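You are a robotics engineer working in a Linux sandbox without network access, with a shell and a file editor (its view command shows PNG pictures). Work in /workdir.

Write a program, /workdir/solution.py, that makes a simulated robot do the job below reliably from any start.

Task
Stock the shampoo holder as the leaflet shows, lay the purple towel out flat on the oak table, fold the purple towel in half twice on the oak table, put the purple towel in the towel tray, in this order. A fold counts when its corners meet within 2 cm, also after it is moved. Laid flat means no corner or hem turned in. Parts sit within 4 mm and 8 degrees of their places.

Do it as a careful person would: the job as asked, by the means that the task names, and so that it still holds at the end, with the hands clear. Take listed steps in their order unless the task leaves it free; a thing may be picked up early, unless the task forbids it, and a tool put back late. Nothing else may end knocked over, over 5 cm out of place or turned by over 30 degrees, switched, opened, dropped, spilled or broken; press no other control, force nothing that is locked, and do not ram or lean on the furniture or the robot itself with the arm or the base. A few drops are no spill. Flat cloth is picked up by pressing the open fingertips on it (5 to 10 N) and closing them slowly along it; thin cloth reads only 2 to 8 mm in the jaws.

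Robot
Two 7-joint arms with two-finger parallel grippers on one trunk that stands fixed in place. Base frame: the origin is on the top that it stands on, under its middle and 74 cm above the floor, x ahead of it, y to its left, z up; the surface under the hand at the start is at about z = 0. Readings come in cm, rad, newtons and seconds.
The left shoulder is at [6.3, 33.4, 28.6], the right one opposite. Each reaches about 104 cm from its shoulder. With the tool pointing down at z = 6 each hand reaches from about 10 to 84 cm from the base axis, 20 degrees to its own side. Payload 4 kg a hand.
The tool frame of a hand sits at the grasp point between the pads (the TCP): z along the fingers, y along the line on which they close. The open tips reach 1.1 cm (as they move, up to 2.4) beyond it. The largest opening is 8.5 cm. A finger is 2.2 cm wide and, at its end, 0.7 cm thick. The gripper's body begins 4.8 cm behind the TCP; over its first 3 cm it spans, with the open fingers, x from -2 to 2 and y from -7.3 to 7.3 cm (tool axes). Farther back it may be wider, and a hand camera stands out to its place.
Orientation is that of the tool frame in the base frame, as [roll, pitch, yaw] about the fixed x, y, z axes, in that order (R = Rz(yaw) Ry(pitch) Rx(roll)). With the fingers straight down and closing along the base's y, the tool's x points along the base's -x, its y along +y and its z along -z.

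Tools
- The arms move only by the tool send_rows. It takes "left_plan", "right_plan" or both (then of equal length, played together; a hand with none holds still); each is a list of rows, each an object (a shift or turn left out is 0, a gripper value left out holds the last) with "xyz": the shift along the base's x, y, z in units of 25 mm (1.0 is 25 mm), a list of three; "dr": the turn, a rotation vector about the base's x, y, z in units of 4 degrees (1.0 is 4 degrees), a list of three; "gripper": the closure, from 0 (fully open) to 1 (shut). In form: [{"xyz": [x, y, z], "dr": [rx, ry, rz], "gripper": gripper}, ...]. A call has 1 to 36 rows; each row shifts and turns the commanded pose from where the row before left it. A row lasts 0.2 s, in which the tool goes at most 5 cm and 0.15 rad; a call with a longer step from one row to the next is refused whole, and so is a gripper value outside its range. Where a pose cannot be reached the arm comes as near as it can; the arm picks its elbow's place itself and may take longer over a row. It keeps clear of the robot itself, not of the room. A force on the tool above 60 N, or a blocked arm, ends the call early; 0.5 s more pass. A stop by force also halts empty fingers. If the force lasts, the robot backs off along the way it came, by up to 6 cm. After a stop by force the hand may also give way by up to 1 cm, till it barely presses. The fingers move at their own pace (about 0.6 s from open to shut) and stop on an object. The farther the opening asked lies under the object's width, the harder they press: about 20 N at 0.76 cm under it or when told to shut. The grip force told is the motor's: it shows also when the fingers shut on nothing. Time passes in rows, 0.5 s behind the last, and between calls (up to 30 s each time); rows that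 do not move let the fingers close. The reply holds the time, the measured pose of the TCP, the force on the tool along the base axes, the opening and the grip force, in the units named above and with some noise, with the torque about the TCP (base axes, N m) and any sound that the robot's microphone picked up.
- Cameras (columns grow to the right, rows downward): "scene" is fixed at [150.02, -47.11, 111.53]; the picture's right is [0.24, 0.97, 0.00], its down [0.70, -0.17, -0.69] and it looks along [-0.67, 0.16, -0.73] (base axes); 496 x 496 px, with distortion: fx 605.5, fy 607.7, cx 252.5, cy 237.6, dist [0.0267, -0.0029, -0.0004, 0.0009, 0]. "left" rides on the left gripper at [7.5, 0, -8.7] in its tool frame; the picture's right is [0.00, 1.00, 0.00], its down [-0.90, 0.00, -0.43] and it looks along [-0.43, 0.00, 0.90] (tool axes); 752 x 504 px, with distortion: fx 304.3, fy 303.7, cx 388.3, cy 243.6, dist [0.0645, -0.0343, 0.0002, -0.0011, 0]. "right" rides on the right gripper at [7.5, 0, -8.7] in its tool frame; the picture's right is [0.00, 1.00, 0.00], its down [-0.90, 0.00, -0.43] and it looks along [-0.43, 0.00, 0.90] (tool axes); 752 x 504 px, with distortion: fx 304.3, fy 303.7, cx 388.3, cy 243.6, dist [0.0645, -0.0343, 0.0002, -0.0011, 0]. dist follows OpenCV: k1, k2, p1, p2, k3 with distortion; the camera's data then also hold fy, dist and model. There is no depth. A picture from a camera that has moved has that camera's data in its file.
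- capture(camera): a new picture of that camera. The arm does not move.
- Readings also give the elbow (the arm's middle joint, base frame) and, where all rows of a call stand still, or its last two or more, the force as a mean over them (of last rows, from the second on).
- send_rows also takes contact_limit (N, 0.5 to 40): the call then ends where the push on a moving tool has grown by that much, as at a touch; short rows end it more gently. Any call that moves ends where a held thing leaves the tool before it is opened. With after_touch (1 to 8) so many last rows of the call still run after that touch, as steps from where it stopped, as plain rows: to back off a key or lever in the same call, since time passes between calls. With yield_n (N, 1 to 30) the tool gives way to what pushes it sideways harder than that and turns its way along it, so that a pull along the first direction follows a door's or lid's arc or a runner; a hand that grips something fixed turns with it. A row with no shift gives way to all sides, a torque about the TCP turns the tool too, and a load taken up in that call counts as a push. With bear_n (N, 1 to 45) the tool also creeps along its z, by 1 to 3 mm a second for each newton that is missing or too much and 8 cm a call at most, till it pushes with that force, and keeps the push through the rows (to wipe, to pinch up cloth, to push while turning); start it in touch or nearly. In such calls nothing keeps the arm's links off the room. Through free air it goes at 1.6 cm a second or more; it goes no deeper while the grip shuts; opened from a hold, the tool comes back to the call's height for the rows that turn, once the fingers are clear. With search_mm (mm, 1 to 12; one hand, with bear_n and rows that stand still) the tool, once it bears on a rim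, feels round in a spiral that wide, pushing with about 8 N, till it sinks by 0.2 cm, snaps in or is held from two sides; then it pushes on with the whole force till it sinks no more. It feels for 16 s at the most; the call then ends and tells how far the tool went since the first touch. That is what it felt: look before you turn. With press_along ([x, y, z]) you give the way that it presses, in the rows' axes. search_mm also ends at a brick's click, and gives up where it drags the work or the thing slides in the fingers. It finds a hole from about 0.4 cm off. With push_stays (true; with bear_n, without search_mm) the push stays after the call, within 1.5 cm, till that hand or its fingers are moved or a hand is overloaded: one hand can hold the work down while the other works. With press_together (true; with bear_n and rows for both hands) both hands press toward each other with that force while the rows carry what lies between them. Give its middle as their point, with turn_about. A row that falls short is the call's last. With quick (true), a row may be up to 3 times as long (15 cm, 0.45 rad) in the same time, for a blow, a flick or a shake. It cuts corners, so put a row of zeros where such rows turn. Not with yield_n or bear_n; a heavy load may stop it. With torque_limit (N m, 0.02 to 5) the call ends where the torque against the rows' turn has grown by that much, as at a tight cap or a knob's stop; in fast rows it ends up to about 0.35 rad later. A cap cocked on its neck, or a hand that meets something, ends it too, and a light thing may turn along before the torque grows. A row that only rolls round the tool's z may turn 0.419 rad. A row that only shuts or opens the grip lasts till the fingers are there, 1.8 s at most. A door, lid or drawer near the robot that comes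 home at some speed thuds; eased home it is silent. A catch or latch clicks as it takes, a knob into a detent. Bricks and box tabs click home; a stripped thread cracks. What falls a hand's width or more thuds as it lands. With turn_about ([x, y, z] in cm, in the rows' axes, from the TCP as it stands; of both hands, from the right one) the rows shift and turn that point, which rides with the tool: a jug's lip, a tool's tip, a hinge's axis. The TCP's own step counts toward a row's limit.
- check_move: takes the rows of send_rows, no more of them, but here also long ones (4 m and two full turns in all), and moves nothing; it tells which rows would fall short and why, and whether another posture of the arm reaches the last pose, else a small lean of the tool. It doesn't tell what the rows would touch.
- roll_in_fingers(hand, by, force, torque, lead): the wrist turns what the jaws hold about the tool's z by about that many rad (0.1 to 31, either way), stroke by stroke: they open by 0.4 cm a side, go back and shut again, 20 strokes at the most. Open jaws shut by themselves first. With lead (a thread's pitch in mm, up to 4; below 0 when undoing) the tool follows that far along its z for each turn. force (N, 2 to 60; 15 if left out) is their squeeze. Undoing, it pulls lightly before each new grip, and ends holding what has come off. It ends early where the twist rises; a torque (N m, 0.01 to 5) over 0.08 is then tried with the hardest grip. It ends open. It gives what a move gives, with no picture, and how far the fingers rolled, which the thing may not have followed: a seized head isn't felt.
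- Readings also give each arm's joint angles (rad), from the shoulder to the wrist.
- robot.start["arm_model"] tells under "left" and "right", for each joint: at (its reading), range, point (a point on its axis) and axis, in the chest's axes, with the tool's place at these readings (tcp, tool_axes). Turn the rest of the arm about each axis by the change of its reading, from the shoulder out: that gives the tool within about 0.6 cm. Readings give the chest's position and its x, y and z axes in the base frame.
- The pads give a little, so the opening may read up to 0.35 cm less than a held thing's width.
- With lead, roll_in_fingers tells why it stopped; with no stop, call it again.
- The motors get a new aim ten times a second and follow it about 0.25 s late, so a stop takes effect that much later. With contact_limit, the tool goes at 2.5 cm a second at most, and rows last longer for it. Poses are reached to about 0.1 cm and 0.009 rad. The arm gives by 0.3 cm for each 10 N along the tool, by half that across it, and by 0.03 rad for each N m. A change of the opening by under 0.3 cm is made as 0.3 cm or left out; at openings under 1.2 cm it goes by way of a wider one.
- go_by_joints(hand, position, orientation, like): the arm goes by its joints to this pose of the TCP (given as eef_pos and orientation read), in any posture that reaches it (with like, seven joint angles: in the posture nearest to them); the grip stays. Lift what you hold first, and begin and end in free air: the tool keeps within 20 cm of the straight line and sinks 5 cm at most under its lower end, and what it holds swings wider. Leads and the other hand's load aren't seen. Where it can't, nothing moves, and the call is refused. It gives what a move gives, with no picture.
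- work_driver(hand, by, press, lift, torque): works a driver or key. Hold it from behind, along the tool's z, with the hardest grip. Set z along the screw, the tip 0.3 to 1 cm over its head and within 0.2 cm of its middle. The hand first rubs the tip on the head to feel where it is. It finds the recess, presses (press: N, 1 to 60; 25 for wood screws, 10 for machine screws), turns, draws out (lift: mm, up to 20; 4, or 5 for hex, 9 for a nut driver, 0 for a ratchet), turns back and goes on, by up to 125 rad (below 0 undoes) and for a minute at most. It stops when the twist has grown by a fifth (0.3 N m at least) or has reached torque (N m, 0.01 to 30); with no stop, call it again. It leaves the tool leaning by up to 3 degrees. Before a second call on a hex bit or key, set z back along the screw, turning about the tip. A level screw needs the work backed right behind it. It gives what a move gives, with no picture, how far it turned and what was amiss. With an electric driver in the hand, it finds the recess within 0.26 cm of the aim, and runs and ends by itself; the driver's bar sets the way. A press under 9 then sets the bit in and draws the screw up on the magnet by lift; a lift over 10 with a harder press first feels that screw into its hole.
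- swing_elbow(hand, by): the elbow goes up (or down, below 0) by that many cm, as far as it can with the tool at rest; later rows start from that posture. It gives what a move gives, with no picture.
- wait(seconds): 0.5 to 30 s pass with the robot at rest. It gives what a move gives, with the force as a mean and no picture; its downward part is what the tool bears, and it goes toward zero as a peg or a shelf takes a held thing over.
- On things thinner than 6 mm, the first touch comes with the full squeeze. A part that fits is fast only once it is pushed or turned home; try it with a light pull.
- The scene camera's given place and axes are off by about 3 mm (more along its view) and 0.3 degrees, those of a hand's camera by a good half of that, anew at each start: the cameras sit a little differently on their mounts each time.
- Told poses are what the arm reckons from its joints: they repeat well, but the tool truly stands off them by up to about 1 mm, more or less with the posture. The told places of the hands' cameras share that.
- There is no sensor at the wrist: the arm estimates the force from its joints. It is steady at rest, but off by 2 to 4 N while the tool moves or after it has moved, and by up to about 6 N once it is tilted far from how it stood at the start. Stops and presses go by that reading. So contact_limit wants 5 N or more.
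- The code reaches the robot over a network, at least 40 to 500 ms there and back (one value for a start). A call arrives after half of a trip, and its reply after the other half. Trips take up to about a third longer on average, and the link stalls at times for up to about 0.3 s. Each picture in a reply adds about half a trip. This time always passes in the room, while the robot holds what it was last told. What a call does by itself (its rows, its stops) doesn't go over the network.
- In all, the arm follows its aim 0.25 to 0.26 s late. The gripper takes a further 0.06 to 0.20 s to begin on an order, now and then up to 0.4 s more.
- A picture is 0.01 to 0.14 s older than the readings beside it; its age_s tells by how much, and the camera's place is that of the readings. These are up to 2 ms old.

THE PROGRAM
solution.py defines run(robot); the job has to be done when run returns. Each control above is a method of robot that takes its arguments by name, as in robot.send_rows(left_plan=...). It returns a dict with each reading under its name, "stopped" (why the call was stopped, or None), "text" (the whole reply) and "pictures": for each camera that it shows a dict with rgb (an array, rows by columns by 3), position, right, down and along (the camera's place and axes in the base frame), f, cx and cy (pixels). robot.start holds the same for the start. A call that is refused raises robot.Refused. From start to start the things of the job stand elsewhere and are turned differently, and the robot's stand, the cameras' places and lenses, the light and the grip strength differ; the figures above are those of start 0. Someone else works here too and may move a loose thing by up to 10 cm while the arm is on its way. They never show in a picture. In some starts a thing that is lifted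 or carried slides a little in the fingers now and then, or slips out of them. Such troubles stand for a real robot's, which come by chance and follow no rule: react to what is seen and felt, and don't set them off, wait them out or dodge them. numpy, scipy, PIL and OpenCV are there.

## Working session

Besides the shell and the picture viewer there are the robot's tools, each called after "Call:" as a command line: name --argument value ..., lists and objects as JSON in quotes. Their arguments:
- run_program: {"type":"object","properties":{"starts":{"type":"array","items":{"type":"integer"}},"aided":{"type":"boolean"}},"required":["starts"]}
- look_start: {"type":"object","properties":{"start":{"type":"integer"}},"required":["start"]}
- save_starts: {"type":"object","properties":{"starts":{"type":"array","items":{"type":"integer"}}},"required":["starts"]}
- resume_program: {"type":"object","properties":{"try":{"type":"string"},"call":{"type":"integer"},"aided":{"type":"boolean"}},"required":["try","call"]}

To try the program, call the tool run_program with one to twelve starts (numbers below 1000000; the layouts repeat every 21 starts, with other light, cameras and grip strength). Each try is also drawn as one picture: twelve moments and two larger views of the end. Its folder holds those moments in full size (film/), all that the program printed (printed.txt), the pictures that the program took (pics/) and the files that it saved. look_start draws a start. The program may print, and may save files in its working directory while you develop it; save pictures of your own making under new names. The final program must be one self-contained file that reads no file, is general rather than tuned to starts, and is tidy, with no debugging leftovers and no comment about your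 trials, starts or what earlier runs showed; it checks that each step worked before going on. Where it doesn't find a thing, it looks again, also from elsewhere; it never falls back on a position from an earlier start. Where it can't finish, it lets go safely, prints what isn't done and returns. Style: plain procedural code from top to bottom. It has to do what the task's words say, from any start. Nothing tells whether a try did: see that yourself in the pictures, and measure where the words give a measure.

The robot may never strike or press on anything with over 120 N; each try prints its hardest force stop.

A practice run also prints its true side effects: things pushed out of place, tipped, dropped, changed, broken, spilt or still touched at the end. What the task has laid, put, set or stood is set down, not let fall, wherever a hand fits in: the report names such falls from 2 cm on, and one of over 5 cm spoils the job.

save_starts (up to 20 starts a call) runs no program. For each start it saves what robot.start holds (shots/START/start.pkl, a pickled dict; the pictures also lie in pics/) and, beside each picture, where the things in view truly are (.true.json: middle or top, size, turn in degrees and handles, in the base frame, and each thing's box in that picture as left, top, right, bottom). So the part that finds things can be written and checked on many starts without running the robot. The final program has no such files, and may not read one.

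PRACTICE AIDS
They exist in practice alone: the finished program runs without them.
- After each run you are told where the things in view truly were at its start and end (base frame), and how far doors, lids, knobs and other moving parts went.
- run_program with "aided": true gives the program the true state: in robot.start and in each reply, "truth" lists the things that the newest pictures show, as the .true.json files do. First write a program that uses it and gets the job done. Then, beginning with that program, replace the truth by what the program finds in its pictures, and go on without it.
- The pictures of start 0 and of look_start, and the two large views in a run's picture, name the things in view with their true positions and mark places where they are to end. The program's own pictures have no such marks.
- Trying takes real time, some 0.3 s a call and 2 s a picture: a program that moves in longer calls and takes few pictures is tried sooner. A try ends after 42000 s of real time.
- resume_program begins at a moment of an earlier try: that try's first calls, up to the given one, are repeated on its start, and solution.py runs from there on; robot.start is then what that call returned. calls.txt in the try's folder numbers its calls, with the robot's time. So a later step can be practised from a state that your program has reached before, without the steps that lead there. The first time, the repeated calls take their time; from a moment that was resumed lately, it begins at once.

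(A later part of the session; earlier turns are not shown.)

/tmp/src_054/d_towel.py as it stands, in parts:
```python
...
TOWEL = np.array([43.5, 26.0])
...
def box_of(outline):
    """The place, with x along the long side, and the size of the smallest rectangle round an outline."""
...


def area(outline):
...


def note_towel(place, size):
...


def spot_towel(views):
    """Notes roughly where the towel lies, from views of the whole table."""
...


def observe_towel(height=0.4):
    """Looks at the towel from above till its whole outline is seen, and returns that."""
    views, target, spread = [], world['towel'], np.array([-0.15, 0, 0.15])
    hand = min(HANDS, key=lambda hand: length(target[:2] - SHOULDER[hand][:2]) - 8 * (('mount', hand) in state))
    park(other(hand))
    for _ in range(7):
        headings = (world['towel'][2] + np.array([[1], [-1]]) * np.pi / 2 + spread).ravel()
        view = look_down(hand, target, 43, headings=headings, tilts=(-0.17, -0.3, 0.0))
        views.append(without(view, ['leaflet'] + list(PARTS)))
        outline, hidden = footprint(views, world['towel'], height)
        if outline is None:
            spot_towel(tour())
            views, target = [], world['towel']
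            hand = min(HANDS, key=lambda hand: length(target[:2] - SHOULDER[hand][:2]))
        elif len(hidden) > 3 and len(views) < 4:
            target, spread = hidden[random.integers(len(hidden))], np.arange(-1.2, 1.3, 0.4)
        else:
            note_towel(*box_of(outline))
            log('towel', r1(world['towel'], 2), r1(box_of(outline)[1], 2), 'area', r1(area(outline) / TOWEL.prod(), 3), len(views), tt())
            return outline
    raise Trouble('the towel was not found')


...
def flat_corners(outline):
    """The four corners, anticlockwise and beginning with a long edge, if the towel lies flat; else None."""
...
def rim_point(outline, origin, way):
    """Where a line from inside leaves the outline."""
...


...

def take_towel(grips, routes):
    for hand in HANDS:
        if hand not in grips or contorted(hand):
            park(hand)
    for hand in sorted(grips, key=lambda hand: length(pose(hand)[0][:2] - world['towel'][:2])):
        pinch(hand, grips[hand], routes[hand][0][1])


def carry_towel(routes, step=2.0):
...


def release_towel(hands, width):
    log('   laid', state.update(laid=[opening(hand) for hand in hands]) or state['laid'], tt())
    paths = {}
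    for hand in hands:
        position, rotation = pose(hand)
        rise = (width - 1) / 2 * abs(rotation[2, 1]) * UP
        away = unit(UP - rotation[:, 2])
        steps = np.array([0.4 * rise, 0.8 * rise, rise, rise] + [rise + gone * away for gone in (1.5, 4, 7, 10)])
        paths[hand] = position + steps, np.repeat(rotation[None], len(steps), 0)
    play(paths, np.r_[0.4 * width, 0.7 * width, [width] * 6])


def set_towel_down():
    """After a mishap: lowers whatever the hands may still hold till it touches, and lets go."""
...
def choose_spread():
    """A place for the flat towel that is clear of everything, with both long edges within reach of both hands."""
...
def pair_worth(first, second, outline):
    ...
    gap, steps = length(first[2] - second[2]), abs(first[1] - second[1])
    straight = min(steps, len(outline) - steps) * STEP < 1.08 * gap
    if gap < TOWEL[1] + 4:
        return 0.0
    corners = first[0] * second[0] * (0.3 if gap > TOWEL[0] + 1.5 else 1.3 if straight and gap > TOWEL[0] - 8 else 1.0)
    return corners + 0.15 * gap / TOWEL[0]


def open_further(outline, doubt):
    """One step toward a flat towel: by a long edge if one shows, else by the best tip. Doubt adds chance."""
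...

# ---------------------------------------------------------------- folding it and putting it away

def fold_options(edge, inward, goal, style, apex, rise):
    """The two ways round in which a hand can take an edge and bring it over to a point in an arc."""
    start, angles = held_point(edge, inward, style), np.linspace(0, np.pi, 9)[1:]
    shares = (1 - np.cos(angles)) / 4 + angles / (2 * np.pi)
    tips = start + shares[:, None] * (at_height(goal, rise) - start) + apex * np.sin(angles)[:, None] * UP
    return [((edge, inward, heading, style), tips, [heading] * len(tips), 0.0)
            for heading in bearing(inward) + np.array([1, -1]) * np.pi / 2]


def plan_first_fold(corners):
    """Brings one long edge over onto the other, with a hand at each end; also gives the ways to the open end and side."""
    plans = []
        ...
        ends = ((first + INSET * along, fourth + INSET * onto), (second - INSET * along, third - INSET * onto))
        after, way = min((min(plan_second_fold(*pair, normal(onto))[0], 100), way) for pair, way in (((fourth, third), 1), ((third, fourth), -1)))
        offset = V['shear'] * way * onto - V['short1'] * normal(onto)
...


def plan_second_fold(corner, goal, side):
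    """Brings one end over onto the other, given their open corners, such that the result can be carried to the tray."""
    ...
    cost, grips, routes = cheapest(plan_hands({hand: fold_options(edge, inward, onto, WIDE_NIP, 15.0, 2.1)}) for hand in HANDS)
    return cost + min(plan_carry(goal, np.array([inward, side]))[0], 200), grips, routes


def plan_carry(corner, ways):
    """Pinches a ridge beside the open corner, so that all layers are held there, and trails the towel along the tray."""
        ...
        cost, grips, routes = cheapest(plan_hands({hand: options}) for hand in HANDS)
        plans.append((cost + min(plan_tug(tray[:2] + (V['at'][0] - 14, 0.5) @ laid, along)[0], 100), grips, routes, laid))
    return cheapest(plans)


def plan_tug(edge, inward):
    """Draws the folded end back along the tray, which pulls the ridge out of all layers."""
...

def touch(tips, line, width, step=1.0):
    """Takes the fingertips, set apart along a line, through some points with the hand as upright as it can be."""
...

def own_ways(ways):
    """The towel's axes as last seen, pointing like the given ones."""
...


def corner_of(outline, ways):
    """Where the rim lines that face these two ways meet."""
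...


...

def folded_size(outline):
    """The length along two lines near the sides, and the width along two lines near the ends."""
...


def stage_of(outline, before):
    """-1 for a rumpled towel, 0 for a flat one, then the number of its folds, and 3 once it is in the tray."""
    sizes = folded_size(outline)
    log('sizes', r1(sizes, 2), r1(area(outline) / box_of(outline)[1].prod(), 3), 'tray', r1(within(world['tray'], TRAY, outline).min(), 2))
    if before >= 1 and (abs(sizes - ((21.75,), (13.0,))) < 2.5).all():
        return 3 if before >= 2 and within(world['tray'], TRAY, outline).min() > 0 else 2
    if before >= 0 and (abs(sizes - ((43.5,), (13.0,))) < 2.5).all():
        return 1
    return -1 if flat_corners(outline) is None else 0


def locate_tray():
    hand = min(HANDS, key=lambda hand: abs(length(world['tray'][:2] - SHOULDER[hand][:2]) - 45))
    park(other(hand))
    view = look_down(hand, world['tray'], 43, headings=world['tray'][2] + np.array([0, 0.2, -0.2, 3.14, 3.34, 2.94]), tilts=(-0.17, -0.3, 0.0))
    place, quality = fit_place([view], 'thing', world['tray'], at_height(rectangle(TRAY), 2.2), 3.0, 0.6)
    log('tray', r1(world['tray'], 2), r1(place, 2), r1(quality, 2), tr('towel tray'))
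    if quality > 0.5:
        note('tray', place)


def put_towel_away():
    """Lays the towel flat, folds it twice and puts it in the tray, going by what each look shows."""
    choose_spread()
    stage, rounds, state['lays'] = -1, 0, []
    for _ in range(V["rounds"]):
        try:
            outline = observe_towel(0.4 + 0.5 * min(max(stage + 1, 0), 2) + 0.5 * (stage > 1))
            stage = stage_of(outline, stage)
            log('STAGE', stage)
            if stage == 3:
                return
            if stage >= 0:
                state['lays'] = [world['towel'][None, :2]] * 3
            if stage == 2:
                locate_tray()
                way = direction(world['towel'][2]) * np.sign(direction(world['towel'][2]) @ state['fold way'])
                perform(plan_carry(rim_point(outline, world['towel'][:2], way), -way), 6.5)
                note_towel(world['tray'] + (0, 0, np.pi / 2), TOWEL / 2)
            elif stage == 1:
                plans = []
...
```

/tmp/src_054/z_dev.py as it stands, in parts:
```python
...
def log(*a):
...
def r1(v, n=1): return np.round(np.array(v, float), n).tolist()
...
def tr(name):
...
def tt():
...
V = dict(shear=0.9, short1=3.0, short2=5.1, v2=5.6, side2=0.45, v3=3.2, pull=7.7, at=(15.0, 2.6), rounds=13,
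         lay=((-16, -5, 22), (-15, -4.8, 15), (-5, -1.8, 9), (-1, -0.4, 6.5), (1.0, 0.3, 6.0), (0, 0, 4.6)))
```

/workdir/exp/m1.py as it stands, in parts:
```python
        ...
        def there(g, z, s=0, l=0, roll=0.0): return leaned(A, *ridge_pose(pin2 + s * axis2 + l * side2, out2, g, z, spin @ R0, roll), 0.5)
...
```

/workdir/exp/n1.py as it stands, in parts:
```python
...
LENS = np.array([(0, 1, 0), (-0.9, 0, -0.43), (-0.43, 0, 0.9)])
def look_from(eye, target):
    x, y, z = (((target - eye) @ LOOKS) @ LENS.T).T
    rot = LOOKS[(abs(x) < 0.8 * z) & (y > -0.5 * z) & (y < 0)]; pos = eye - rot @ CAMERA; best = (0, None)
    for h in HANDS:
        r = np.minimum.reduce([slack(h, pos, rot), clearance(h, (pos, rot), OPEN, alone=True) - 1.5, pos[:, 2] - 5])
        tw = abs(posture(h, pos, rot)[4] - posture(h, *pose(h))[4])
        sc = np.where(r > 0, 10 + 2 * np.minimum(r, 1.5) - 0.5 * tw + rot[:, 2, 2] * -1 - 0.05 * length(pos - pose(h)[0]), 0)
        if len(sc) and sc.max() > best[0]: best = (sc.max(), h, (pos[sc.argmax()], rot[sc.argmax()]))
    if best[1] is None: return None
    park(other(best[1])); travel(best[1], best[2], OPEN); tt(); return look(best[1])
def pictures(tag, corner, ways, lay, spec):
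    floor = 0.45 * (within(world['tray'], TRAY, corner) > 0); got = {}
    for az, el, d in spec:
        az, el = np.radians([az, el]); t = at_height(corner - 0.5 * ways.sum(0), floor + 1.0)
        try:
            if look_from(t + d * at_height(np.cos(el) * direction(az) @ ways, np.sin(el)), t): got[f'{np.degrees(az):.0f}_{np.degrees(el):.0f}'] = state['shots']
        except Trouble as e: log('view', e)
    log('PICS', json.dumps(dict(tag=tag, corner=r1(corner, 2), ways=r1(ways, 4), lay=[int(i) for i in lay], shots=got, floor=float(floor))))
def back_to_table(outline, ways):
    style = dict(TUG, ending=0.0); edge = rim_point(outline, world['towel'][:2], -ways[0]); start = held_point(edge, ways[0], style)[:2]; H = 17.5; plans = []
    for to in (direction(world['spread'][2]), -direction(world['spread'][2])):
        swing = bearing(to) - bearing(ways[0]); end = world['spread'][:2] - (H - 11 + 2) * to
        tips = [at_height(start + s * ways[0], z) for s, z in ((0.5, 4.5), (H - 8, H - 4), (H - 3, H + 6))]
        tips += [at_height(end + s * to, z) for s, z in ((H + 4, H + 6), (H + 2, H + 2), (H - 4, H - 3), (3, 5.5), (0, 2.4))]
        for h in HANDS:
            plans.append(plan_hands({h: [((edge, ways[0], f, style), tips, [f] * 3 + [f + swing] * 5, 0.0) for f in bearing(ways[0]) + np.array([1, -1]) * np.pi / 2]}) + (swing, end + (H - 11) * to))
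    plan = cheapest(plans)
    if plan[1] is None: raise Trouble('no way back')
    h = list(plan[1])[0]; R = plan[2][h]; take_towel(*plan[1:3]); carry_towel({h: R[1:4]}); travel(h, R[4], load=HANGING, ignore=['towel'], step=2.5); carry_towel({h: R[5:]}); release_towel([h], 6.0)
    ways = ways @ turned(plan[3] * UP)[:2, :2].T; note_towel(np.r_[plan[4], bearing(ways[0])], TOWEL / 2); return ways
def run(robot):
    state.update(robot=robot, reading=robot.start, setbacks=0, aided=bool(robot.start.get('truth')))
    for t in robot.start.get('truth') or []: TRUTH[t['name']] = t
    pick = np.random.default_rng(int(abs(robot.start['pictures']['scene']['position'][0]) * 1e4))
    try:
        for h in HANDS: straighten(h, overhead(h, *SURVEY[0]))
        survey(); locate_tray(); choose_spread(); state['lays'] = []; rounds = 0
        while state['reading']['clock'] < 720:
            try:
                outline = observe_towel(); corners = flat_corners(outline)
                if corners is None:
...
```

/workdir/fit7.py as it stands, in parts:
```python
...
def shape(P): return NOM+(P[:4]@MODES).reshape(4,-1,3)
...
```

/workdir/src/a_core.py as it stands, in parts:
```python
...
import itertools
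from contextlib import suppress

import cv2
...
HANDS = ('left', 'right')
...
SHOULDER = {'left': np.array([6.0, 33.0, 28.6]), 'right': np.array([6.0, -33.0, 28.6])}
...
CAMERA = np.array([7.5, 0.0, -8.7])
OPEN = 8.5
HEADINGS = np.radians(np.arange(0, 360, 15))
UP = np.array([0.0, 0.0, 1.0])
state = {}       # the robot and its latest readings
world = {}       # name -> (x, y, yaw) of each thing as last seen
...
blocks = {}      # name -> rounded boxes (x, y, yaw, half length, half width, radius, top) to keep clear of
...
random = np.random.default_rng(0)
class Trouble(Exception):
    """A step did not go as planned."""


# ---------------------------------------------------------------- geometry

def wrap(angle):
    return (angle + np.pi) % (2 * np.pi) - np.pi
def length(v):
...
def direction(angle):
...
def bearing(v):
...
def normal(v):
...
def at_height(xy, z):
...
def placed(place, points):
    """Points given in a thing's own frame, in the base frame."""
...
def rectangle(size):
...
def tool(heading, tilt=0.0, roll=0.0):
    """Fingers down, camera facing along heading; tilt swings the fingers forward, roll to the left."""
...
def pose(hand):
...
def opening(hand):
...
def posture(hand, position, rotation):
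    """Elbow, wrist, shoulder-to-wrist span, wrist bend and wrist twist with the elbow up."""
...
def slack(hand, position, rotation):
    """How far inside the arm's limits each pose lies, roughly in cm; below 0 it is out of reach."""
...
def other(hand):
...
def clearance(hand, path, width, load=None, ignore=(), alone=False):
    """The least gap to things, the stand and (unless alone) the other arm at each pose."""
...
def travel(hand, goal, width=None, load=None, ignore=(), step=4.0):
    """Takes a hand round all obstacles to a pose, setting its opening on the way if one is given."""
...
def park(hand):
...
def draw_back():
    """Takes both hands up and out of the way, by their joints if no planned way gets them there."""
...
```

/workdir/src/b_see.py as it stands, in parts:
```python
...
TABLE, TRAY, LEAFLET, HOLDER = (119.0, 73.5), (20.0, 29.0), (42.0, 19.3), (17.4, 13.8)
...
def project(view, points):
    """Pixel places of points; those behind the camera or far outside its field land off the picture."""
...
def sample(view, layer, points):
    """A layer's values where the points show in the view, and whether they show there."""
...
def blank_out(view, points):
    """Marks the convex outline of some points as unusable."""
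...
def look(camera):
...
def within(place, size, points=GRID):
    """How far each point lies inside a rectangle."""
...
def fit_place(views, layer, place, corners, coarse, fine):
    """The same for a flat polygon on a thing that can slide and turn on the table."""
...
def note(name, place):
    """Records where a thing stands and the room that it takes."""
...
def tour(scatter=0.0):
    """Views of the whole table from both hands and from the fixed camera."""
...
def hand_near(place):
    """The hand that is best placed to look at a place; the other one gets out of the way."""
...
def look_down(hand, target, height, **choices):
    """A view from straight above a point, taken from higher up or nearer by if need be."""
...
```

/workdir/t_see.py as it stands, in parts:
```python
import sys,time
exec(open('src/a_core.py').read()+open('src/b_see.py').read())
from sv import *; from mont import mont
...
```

View /workdir/v/m.png

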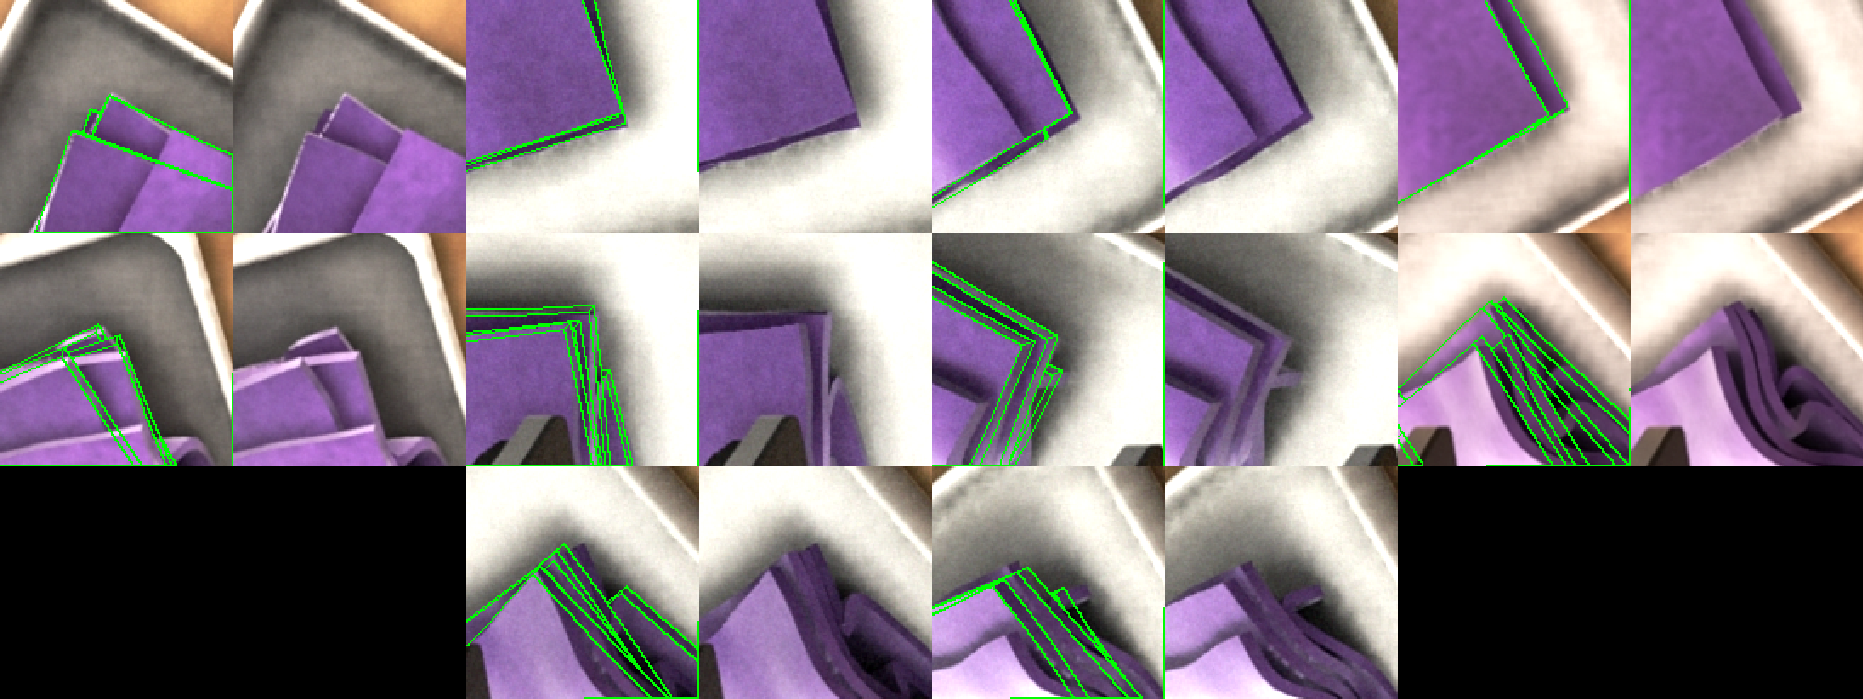

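```bash
cd /workdir; cat > /tmp/ed.py <<'EOF'
import re
def sub(s, a, b):
    assert s.count(a) == 1, (s.count(a), a)
    return s.replace(a, b)
def swap(s, name, new):
    i = s.index('def %s(' % name); j = re.compile(r'\n\n\n(?=\S)|\Z').search(s, i).start()
    return s[:i] + new.strip('\n') + s[j:]
def cut(s, name):
    i = s.index('def %s(' % name); m = re.compile(r'\n\n\n(?=\S)|\Z').search(s, i)
    return s[:i] + s[m.end():], s[i:m.start()]
EOF
python3 - <<'EOF'
exec(open('/tmp/ed.py').read())
s = open('src/d_towel.py').read()
s = sub(s, """    hand = min(HANDS, key=lambda hand: length(target[:2] - SHOULDER[hand][:2]) - 8 * (('mount', hand) in state))
    park(other(hand))
""", "    hand = hand_near(target)\n")
s = sub(s, """            spot_towel(tour())
            views, target = [], world['towel']
            hand = min(HANDS, key=lambda hand: length(target[:2] - SHOULDER[hand][:2]))
""", """            spot_towel(tour(0.15))
            views, target, hand = [], world['towel'], hand_near(world['towel'])
""")
s = sub(s, "    if gap < TOWEL[1] + 4:\n", "    if not TOWEL[1] + 4 < gap < TOWEL[0] + 2:\n")
s = sub(s, "(0.3 if gap > TOWEL[0] + 1.5 else 1.3 if straight and gap > TOWEL[0] - 8 else 1.0)", "(1.3 if straight and gap > TOWEL[0] - 8 else 1.0)")
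s = sub(s, "    log('   laid', state.update(laid=[opening(hand) for hand in hands]) or state['laid'], tt())\n", "    log('   laid', [opening(hand) for hand in hands], tt())\n")
head, tail = s.split("# ---------------------------------------------------------------- folding it and putting it away\n")
parts = {}
for name in ('fold_options', 'plan_first_fold', 'plan_second_fold', 'plan_carry', 'plan_tug', 'touch', 'own_ways', 'corner_of', 'perform', 'folded_size'):
    parts[name] = cut(tail, name)[1]
open('src/d_towel.py', 'w').write(head.rstrip('\n') + '\n')

measure = '''

# ---------------------------------------------------------------- measuring how the corners meet
# A folded towel's "ways" are the unit vectors toward its open end and its open side.

# Near the open corner each of the four layers is a slab. It may be shifted, sloped, skewed and bent by usual amounts.
SLAB = np.array([(u, v, z) for z in (0.24, -0.24) for u, v in ((0, 0), (0, -2.2), (0, -9), (-9, -9), (-9, 0), (-2.2, 0))])
SLAB_EDGES = np.array([(0, 1, 7, 6), (1, 2, 8, 7), (0, 5, 11, 6), (5, 4, 10, 11)])
SLAB_TERMS = np.c_[np.ones(12), -SLAB[:, :2] / 2.2, np.maximum(-SLAB[:, :2] / 2.2 - 1, 0)]
SLAB_CHANGES = np.array([amount * np.outer(SLAB_TERMS[:, term], np.eye(3)[axis]) for amount, term, axis in
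                         ((1.2, 0, 0), (1.2, 0, 1), (0.35, 0, 2), (0.3, 1, 2), (0.3, 2, 2), (0.1, 1, 1), (0.1, 2, 0),
                          (0.15, 3, 2), (0.15, 4, 2))])
STACK = SLAB + np.outer(np.arange(4) * 0.6 - 0.85, UP)[:, None]
PATCH = 62
AIMS = np.array([tool(heading, tilt, roll) for heading in HEADINGS for tilt in np.arange(-1.0, 0.7, 0.2) for roll in (-0.4, 0, 0.4)])
LENS = np.array([(0, 1, 0), (-0.9, 0, -0.43), (-0.43, 0, 0.9)])


''' + parts['own_ways'] + '\n\n\n' + parts['corner_of'] + '''


def look_from(eye, target):
    """A view of a point from a given place, by whichever hand gets there."""
    x, y, z = (((target - eye) @ AIMS) @ LENS.T).T
    rotations = AIMS[(abs(x) < 0.8 * z) & (y > -0.5 * z) & (y < 0)]
    positions, scores = eye - rotations @ CAMERA, []
    for hand in HANDS:
        gap = np.minimum(slack(hand, positions, rotations), clearance(hand, (positions, rotations), OPEN, alone=True) - 1.5)
        gap = np.minimum(gap, positions[:, 2] - 5)
        twist = abs(posture(hand, positions, rotations)[4] - posture(hand, *pose(hand))[4])
        effort = 0.5 * twist + rotations[:, 2, 2] + 0.05 * length(positions - pose(hand)[0])
        scores.append(np.where(gap > 0, 2 * np.minimum(gap, 1.5) - effort, -np.inf))
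    if not np.isfinite(scores).any():
        raise Trouble('no viewpoint is within reach')
    side, best = np.unravel_index(np.argmax(scores), np.shape(scores))
    park(HANDS[1 - side])
    travel(HANDS[side], (positions[best], rotations[best]), OPEN)
    log('   view', tt())
    return look(HANDS[side])


def corner_patch(view, origin, axes):
    """A view's square round the open corner, as maps (edges across rows, edges across columns, weight, cloth),
    and the matrix that projects into it from the corner's own axes."""
    view = dict(view, usable=view['usable'].copy())
    for x, y, yaw, half_x, half_y, _, top in blocks['tray']:
        if length(view['position'][:2] - (x, y)) < length(view['position'][:2] - origin[:2]) + 12 and length(origin[:2] - (x, y)) < 16:
            rim = placed(np.array([x, y, yaw]), rectangle((2 * half_x + 0.3, 2 * half_y + 0.3)))
            blank_out(view, np.vstack([at_height(rim, 0.0), at_height(rim, top + 0.1)]))
    centre = np.round(project(view, origin))
    rgb, usable, purple = [cv2.getRectSubPix(view[layer].astype(np.float32), (2 * PATCH + 1,) * 2, tuple(centre.tolist()))
                           for layer in ('rgb', 'usable', 'purple')]
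    weight = usable * np.clip((PATCH - 2 - np.hypot(*np.mgrid[-PATCH:PATCH + 1, -PATCH:PATCH + 1])) / 35, 0, 1)
    maps = []
    for axis, line in enumerate(((11, 1), (1, 11))):
        step = length(np.diff(np.log(rgb + 6), axis=axis, append=0))
        step -= ndimage.median_filter(step, line)
        crest = step >= ndimage.maximum_filter1d(step, 3, axis=axis)
        maps.append(weight * crest * cv2.dilate(purple, np.ones((5, 5))) * np.tanh(np.maximum(step - 0.01, 0) / 0.08))
    cloth = np.minimum(usable * (2 * purple - 1), weight * (2 * purple - 1))
    probes = np.array(list(itertools.product((-4, -1, 2), (-4, -1, 2), (-2, 0, 2), (1,))), float)
    points = origin + probes[:, :3] @ axes
    depths = (points - view['position']) @ view['axes'][2:].T
    pixels = np.c_[project(view, points) - centre + PATCH, np.ones(len(points))]
    return np.array(maps + [weight, cloth], np.float32), np.linalg.lstsq(probes, pixels * depths, rcond=None)[0]


def slabs(guess):
    """A guess has a row of changes for each layer, then two rows for small shifts of the pictures."""
    return STACK + np.tensordot(guess[:4], SLAB_CHANGES, 1)


def draw_slabs(guess, matrices):
    """The slabs' faces, numbered, as each view would show them; the views lie one below the other."""
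    points = slabs(guess).reshape(-1, 3) @ matrices[:, :3] + matrices[:, 3:]
    pixels = points[..., :2] / points[..., 2:] + 0.7 * guess[4:, :len(matrices)].T[:, None]
    pixels = np.round(16 * pixels).astype(np.int32).reshape(len(matrices), 4, -1, 2)
    images = np.zeros((len(matrices), 2 * PATCH + 1, 2 * PATCH + 1), np.uint8)
    for image, outlines, edges in zip(images, pixels, pixels[:, :, SLAB_EDGES].copy()):
        for layer in range(4):
            for k, face in enumerate([*edges[layer], outlines[layer, :6]]):
                cv2.fillConvexPoly(image, face, 3 * layer + k // 2 + 1, shift=4)
    return np.concatenate(images)


def slab_judge(patches, bands):
    """A score for guesses: it gains by each seen edge that a drawn one lies near, and loses by drawn ones that are not seen."""
    *edges, weight, cloth = np.concatenate([maps for maps, _ in patches], 1)
    matrices = np.array([matrix for _, matrix in patches])
    kernels = [[np.ones(np.roll((band, 1), axis), np.uint8) for band in bands] for axis in (0, 1)]
    unseen = [np.maximum(weight - sum(cv2.dilate(edge, kernel) for kernel in own), 0) for edge, own in zip(edges, kernels)]
    crests = [(np.flatnonzero(edge), edge[edge > 0]) for edge in edges]

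    def score(guess):
        faces = draw_slabs(guess, matrices)
        total = 0.12 * np.vdot(cloth, faces > 0)
        for axis, (cells, strengths) in enumerate(crests):
            drawn = (faces != np.roll(faces, -1, axis)).view(np.uint8)
            total += sum(cv2.dilate(drawn, kernel).ravel()[cells] for kernel in kernels[axis]) @ strengths / 2
            total -= 0.25 * np.vdot(unseen[axis], drawn)
        overlap = np.maximum(0.45 - np.diff(slabs(guess)[:, 0, 2]), 0).sum()
        return total - len(patches) * ((guess ** 2).sum() + 100 * overlap)
    return score


def anneal(guess, score, heat, stride, steps=300):
    best = score(guess)
    for step in range(steps):
        trial, count = guess.copy(), guess.shape[1]
        trial[step % 5 + (step % 10 == 9)] += (random.normal(0, stride, count) * np.exp(random.uniform(-3, 0))
                                               * (random.random(count) < 0.35))
        value = score(trial)
        if value > best - heat * (1 - step / steps) * random.exponential():
            guess, best = trial, value
    return best, guess


def fit_slabs(patches):
    """The guess that fits best: several are annealed side by side, and take over single layers from each other."""
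    loose, close = slab_judge(patches, (3, 7)), slab_judge(patches, (1, 3))
    pool = []
    for _ in range(12):
        guess = np.zeros((6, len(SLAB_CHANGES)))
        guess[:4, :2] = random.normal(0, 0.8, (4, 2)) - np.outer((0, 0, 0, 0.5), (1, 0))
        pool.append(anneal(anneal(guess, loose, 3.0, 1.5)[1], close, 1.5, 1.0))
    for turn in range(72):
        index, layer = random.integers(len(pool)), turn % 4
        guess, trials = pool[index][1], []
        for source, row in [pair for _, donor in pool for pair in enumerate(donor[:4])]:
            if length(row[:2] - guess[layer, :2]) > 0.25:
                trials.append(guess.copy())
                trials[-1][layer] = row if source == layer else np.r_[row[:2], guess[layer, 2], row[3:]]
        guess = max(trials, key=lambda trial: loose(trial) + random.normal(0, 8), default=guess)
        pool[index] = max(pool[index], anneal(guess, close, 1.5, 1.0), key=lambda fit: fit[0])
        pool.sort(key=lambda fit: -fit[0])
        if turn % 24 == 23:
            pool[-4:] = pool[:4]
    return max((anneal(guess, close, 0.5, 0.4, 600) for _, guess in pool[:3]), key=lambda fit: fit[0])


def measure_corners(corner, ways):
    """Where the four corners lie along the towel's ways, from the lowest layer up, seen from above and from low angles."""
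    in_tray = within(world['tray'], TRAY, corner) > 0
    origin, axes = at_height(corner - (1.2, 0.6) @ ways, 1.2 + 0.45 * in_tray), np.vstack([at_height(ways, 0.0), UP])
    patches, shots = [], []
    for azimuth, elevation in ((0.8, 1.55), (0.8, 1.05), (0.0, 0.5 + 0.15 * in_tray), (0.8, 0.55), (1.57, 0.45)):
        for rise in (0.0, 0.2):
            with suppress(Trouble):
                eye = origin + 18.5 * (at_height(np.cos(elevation + rise) * direction(azimuth), np.sin(elevation + rise)) @ axes)
                patches.append(corner_patch(look_from(eye, origin), origin, axes))
                shots.append(state['shots'])
                break
    if len(patches) < 2:
        raise Trouble("the towel's corners were not seen")
    score, guess = fit_slabs(patches)
    corners = slabs(guess)[:, 0, :2]
    log_corners(origin, axes, shots, corners, score)
    return corners


def widest_gap(corners):
    return length(corners[..., None, :] - corners[..., None, :, :]).max((-1, -2))
'''
open('src/d_view.py', 'w').write(measure)

p = parts
p['plan_first_fold'] = p['plan_first_fold']
fold = '''

# ---------------------------------------------------------------- folding it and putting it away

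RUMPLED, FLAT, HALVED, QUARTERED, IN_TRAY = range(5)
FOLDED = np.array([22.0, 13.2])
HANGING = np.array([(0, 0, 2.4, drop, radius) for drop, radius in ((3, 6.0), (7, 6.5), (11, 5.5))])


''' + '\n\n\n'.join(p[k] for k in ('fold_options', 'plan_first_fold', 'plan_second_fold', 'plan_carry', 'plan_tug', 'touch')) + '''


def make_fold(grips, routes, width):
    """Lifts an edge, checks that no layer of it stays behind, and lays it over."""
    take_towel(grips, routes)
    carry_towel({hand: poses[1:3] for hand, poses in routes.items()})
    for hand, (edge, inward, _, _) in grips.items():
        strip = edge + np.array([across * inward + along * normal(inward) for across in (0.7, 1.2, 1.7) for along in (-1, 0, 1)])
        purple, seen = sample(look(hand), 'purple', at_height(strip, 0.4))
        log('   left behind', r1((purple * seen).mean(), 2), r1(seen.mean(), 2), opening(hand), tt())
        if (purple * seen).mean() > 0.5:
            carry_towel({hand: [poses[1], (poses[0][0] + 0.8 * UP, poses[0][1])] for hand, poses in routes.items()})
            release_towel(list(grips), width)
            raise Trouble('a layer was left behind')
    carry_towel({hand: poses[3:] for hand, poses in routes.items()})
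    release_towel(list(grips), width)


def fold_once(outline):
    cost, grips, routes, state['ways'] = plan_first_fold(flat_corners(outline))
    log('plan F1', r1(cost))
    make_fold(grips, routes, 5.5)


def fold_again(outline):
    ways = state['ways']
    cost, grips, routes = plan_second_fold(corner_of(outline, ways * [[-1], [1]]), corner_of(outline, ways), ways[1])
    log('plan F2', r1(cost))
    make_fold(grips, routes, 6.5)
    note_towel(world['towel'] + np.r_[TOWEL[0] / 4 * ways[0], 0], FOLDED)


def locate_tray():
    """Notes where the tray stands now, looking the whole table over if it is not near to where it was."""
    for _ in range(3):
        headings = world['tray'][2] + np.array([0, 0.2, -0.2]) + np.array([[0], [np.pi]])
        view = look_down(hand_near(world['tray']), world['tray'], 43, headings=headings.ravel(), tilts=(-0.17, -0.3, 0.0))
        place, quality = fit_place([view], 'thing', world['tray'], at_height(rectangle(TRAY), 2.2), 3.0, 0.6)
        log('tray', r1(world['tray'], 2), r1(place, 2), r1(quality, 2), tr('towel tray'))
        if quality > 0.6:
            return note('tray', place)
        note('tray', find_tray(tour(0.15))[0])


def carry_to_tray(outline):
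    """Lays the towel along the tray with its open end over the rim, where the ridge can fall open without folding in."""
    cost, grips, routes, ways = plan_carry(corner_of(outline, state['ways']), state['ways'])
    log('plan carry', r1(cost), r1(ways, 2))
    take_towel(grips, routes)
    (hand, poses), = routes.items()
    carry_towel({hand: poses[1:4]}, 1.5)
    travel(hand, poses[4], load=HANGING, ignore=['towel'], step=2.5)
    carry_towel({hand: poses[5:8]}, 1.2)
    carry_towel({hand: poses[8:]}, 0.6)
    release_towel([hand], OPEN)
    state['ways'] = ways
    note_towel(np.r_[world['tray'][:2] + 7 * ways[0], bearing(ways[0])], FOLDED)


def tug_into_tray(outline):
    along = direction(world['tray'][2] + np.pi / 2)
    along *= np.sign(along @ state['ways'][0])
    cost, grips, routes = plan_tug(rim_point(outline, world['towel'][:2], -along), along)
    log('plan tug', r1(cost))
    take_towel(grips, routes)
    carry_towel({hand: poses[1:] for hand, poses in routes.items()}, 0.8)
    release_towel(list(grips), 6.0)
    note_towel(np.r_[world['tray'][:2], bearing(along)], FOLDED)


def stroke_top(corner, corners):
    """Slides the upper layers with two fingertips so that the corners come as close as they can; tells whether that helps."""
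    shifts = np.stack(np.meshgrid(np.arange(-3, 3.1, 0.1), np.arange(-2, 2.1, 0.1)), -1).reshape(-1, 2)
    results = corners + shifts[:, None] * np.outer((0, 0.3, 0.8, 0.95), (1.0, 0.75))
    best = np.argmin(widest_gap(results) + 0.15 * length(shifts))
    log('STROKE', r1(shifts[best]), r1([widest_gap(corners), widest_gap(results[best])], 2))
    if widest_gap(results[best]) > widest_gap(corners) - 0.15:
        return False
    ways = state['ways']
    start, shift = corner - (6.0, 6.0) @ ways, shifts[best] @ ways
    touch([at_height(start + share * shift, z) for share, z in ((0, 8), (0, 2.1), (1, 2.1), (1, 8))], ways[1], 5.0, 0.6)
    return True


''' + p['folded_size'] + '''


def stage_of(outline, before):
    """How far the towel has come, from its outline and the stage at which it last was."""
    sizes = folded_size(outline)
    log('sizes', r1(sizes, 2), r1(area(outline) / box_of(outline)[1].prod(), 3), 'tray', r1(within(world['tray'], TRAY, outline).min(), 2))
    if before >= QUARTERED and within(world['tray'], TRAY, world['towel']) > 2 and (abs(sizes.T - FOLDED) < (6.0, 4.0)).all():
        return IN_TRAY
    if before >= HALVED and (abs(sizes.T - FOLDED) < (2.5, 2.0)).all():
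        return QUARTERED
    if before in (FLAT, HALVED) and (abs(sizes.T - (TOWEL[0], FOLDED[1])) < (2.5, 1.5)).all():
        return HALVED
    return RUMPLED if flat_corners(outline) is None else FLAT


def finish_in_tray(outline, tries):
    """One step toward a towel that lies wholly in the tray with its corners met; tells whether it already does."""
    if within(world['tray'], TRAY, outline).min() < 0.3 and tries['tugs'] < 3:
        tries['tugs'] += 1
        tug_into_tray(outline)
        return False
    corner = corner_of(outline, state['ways'])
    corners = measure_corners(corner, state['ways'])
    tries['strokes'] += 1
    if widest_gap(corners) > 1.5 and tries['strokes'] < 5 and stroke_top(corner, corners):
        return False
    if widest_gap(corners) > 1.95 or within(world['tray'], TRAY, outline).min() < 0:
        raise Spoiled('the corners do not meet in the tray')
    return True


def put_towel_away():
    """Lays the towel flat, folds it twice and puts it in the tray, going by what each look shows."""
    choose_spread()
    stage, tries, state['lays'] = RUMPLED, Counter(), []
    for _ in range(V['rounds']):
        try:
            outline = observe_towel((0.4, 0.9, 1.4, 1.9, 1.9)[stage])
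            before, stage = stage, stage_of(outline, stage)
            log('STAGE', stage)
            tries = tries if stage == before else Counter()
            tries['rounds'] += 1
            if stage >= HALVED:
                state['ways'], state['lays'] = own_ways(state['ways']), [world['towel'][None, :2]] * 3
            if stage == RUMPLED or (stage < IN_TRAY and tries['rounds'] > 4):
                stage = RUMPLED
                open_further(outline, min(0.12 * max(tries['rounds'] - 3, 0), 0.5))
            elif stage == FLAT:
                fold_once(outline)
            elif stage == HALVED:
                fold_again(outline)
            elif stage == QUARTERED:
                if widest_gap(measure_corners(corner_of(outline, state['ways']), state['ways'])) > V['table']:
                    raise Spoiled('the corners do not meet')
                locate_tray()
                carry_to_tray(outline)
            elif finish_in_tray(outline, tries):
                return
        except Trouble as trouble:
            log('TROUBLE', trouble)
            stage = RUMPLED if isinstance(trouble, Spoiled) else stage
            with suppress(Trouble):
                set_towel_down()
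            draw_back()
    raise Trouble('the towel would not go as planned')
'''
open('src/e_fold.py', 'w').write(fold)

s = open('src/d_towel.py').read()
s = sub(s, "def take_towel(grips, routes):\n", "def take_towel(grips, routes):\n    if grips is None:\n        raise Trouble('the towel cannot be reached where it lies')\n")
open('src/d_towel.py', 'w').write(s)
s = open('src/a_core.py').read()
s = sub(s, "from contextlib import suppress\n", "from collections import Counter\nfrom contextlib import suppress\n")
s = sub(s, '''    """A step did not go as planned."""
''', '''    """A step did not go as planned."""


class Spoiled(Trouble):
    """The folds are not good enough, so the towel has to be laid out anew."""
''')
open('src/a_core.py', 'w').write(s)
EOF
sed -n '/^def find_furniture/,/^def fit_part/p' src/b_see.py | head -5; grep -h "] tray" runs/053*/log.txt runs/033*/log.txt runs/029*/log.txt | awk -F']' '{print $4}' | awk '{print $1}' | sort | tr '\n' ' '
```

```text
def find_furniture(views):
    """Finds table, tray, leaflet and holder."""
    oak, bare, seen = from_above(views, 'oak')
    table, _ = find_rectangle(oak, 1 - oak, TABLE)
    note('table', fit_place(views[:-1], 'oak', table, at_height(rectangle(TABLE), 0.0), 3.0, 1.0)[0])
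0.98 0.98 0.98 0.99 0.99 1.0 1.0 1.0 1.0 1.0 1.0 1.0 
```

```bash
cd /workdir && ls -la src exp | head -80 && wc -l src/*.py && cat build.sh && cat dev.py
```

```text
exp:
total 192
drwxr-xr-x  2 agent agent 4096 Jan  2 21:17 .
drwxr-xr-x 10 agent agent 4096 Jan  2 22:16 ..
-rw-r--r--  1 agent agent 9920 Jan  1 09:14 base.py
-rw-r--r--  1 agent agent  812 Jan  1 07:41 e1.py
-rw-r--r--  1 agent agent  857 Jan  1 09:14 e10.py
-rw-r--r--  1 agent agent  775 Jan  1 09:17 e11.py
-rw-r--r--  1 agent agent  693 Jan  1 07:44 e2.py
-rw-r--r--  1 agent agent  829 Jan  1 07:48 e3.py
-rw-r--r--  1 agent agent  602 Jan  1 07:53 e4.py
-rw-r--r--  1 agent agent  721 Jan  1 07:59 e5.py
-rw-r--r--  1 agent agent 1229 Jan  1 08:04 e6.py
-rw-r--r--  1 agent agent 1212 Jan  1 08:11 e7.py
-rw-r--r--  1 agent agent  978 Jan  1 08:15 e8.py
-rw-r--r--  1 agent agent 1917 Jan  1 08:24 e9.py
-rw-r--r--  1 agent agent  926 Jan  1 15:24 h1.py
-rw-r--r--  1 agent agent 3615 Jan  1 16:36 h2.py
-rw-r--r--  1 agent agent 3760 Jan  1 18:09 h3.py
-rw-r--r--  1 agent agent 5184 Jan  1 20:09 h4.py
-rw-r--r--  1 agent agent 2508 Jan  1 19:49 k0.py
-rw-r--r--  1 agent agent 2230 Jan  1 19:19 k1.py
-rw-r--r--  1 agent agent 1505 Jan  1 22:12 k10.py
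-rw-r--r--  1 agent agent 1540 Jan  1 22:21 k11.py
-rw-r--r--  1 agent agent 1491 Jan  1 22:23 k12.py
-rw-r--r--  1 agent agent 1380 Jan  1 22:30 k13.py
-rw-r--r--  1 agent agent 2178 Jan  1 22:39 k14.py
-rw-r--r--  1 agent agent 1755 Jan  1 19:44 k2.py
-rw-r--r--  1 agent agent 1429 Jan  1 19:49 k3.py
-rw-r--r--  1 agent agent 1464 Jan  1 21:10 k4.py
-rw-r--r--  1 agent agent 1767 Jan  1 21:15 k5.py
-rw-r--r--  1 agent agent 1978 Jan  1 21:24 k6.py
-rw-r--r--  1 agent agent 2669 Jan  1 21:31 k7.py
-rw-r--r--  1 agent agent 2061 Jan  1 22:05 k8.py
-rw-r--r--  1 agent agent 2375 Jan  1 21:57 k9.py
-rw-r--r--  1 agent agent 5939 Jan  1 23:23 m1.py
-rw-r--r--  1 agent agent 8618 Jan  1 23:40 n1.py
-rw-r--r--  1 agent agent 1282 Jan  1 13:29 p1.py
-rw-r--r--  1 agent agent 3188 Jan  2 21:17 q0.py
-rw-r--r--  1 agent agent  425 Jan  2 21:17 q1.py
-rw-r--r--  1 agent agent 1156 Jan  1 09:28 s1.py
-rw-r--r--  1 agent agent  746 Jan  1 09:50 s2.py
-rw-r--r--  1 agent agent 1341 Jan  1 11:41 s3.py
-rw-r--r--  1 agent agent  451 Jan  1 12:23 t1.py

src:
total 132
drwxr-xr-x  2 agent agent  4096 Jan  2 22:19 .
drwxr-xr-x 10 agent agent  4096 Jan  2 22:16 ..
-rw-r--r--  1 agent agent 16732 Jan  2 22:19 a_core.py
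-rw-r--r--  1 agent agent 20773 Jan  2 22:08 b_see.py
-rw-r--r--  1 agent agent 22278 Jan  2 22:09 c_stock.py
-rw-r--r--  1 agent agent 22772 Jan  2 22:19 d_towel.py
-rw-r--r--  1 agent agent  9737 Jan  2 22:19 d_view.py
-rw-r--r--  1 agent agent 12640 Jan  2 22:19 e_fold.py
-rw-r--r--  1 agent agent  3135 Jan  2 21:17 z_dev.py
   381 src/a_core.py
   381 src/b_see.py
   430 src/c_stock.py
   423 src/d_towel.py
   172 src/d_view.py
   237 src/e_fold.py
    53 src/z_dev.py
  2077 total
#!/bin/bash
cd /workdir; cat src/[a-e]_*.py src/z_dev.py "$@" > solution.py; python3 -m py_compile solution.py && wc -l solution.py
import pickle,glob,sys,time
import os
_src=''.join(open('/workdir/src/'+f).read() for f in sorted(os.listdir('/workdir/src')) if f[0] in 'abcde' and f.endswith('.py'))
exec(_src)
from mont import mont
def log(*a): print(*a)
def r1(v,n=1): return np.round(np.array(v,float),n).tolist()
TN={'shampoo bottle':'small shampoo bottle','rinse bottle':'small rinse bottle','tonic bottle':'scalp tonic bottle','mask tub':'small mask tub','scalp brush':'scalp brush'}
def shot(run,n):
    d=pickle.load(open(glob.glob(f'/workdir/runs/{run}*/shot{n:03d}.pkl')[0],'rb'))
    d['rgb']=cv2.imdecode(d['png'],1); state.clear(); state.update(d['state']); state['reading']=d['reading']
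    world.clear(); world.update(d['world']); blocks.clear(); blocks.update(d['blocks']); frames.clear(); frames.update(d.get('frames',{})); stocked.clear(); stocked.update(d.get('stocked',()))
    v=digest(d['name'],d); v['rgb']=d['rgb']; v['T']=d['truth']; return v
def show(v,pts=(),crop=None,scale=1,col=(0,0,255)):
    im=cv2.resize(v['rgb'][...,::-1],None,fx=scale,fy=scale,interpolation=cv2.INTER_CUBIC)
    for p in project(v,np.array(pts)) if len(pts) else []: cv2.circle(im,tuple(np.round((p+0.5)*scale-0.5).astype(int).tolist()),1,col,-1)
    if crop is not None:
        c=project(v,np.array(crop[0],float))*scale; h=crop[1]*scale
        im=cv2.getRectSubPix(im,(2*h,2*h),(float(c[0]),float(c[1])))
    return im
exec('V = '+open('/workdir/src/z_dev.py').read().split('\nV = ')[1])
def tt(): return None
```

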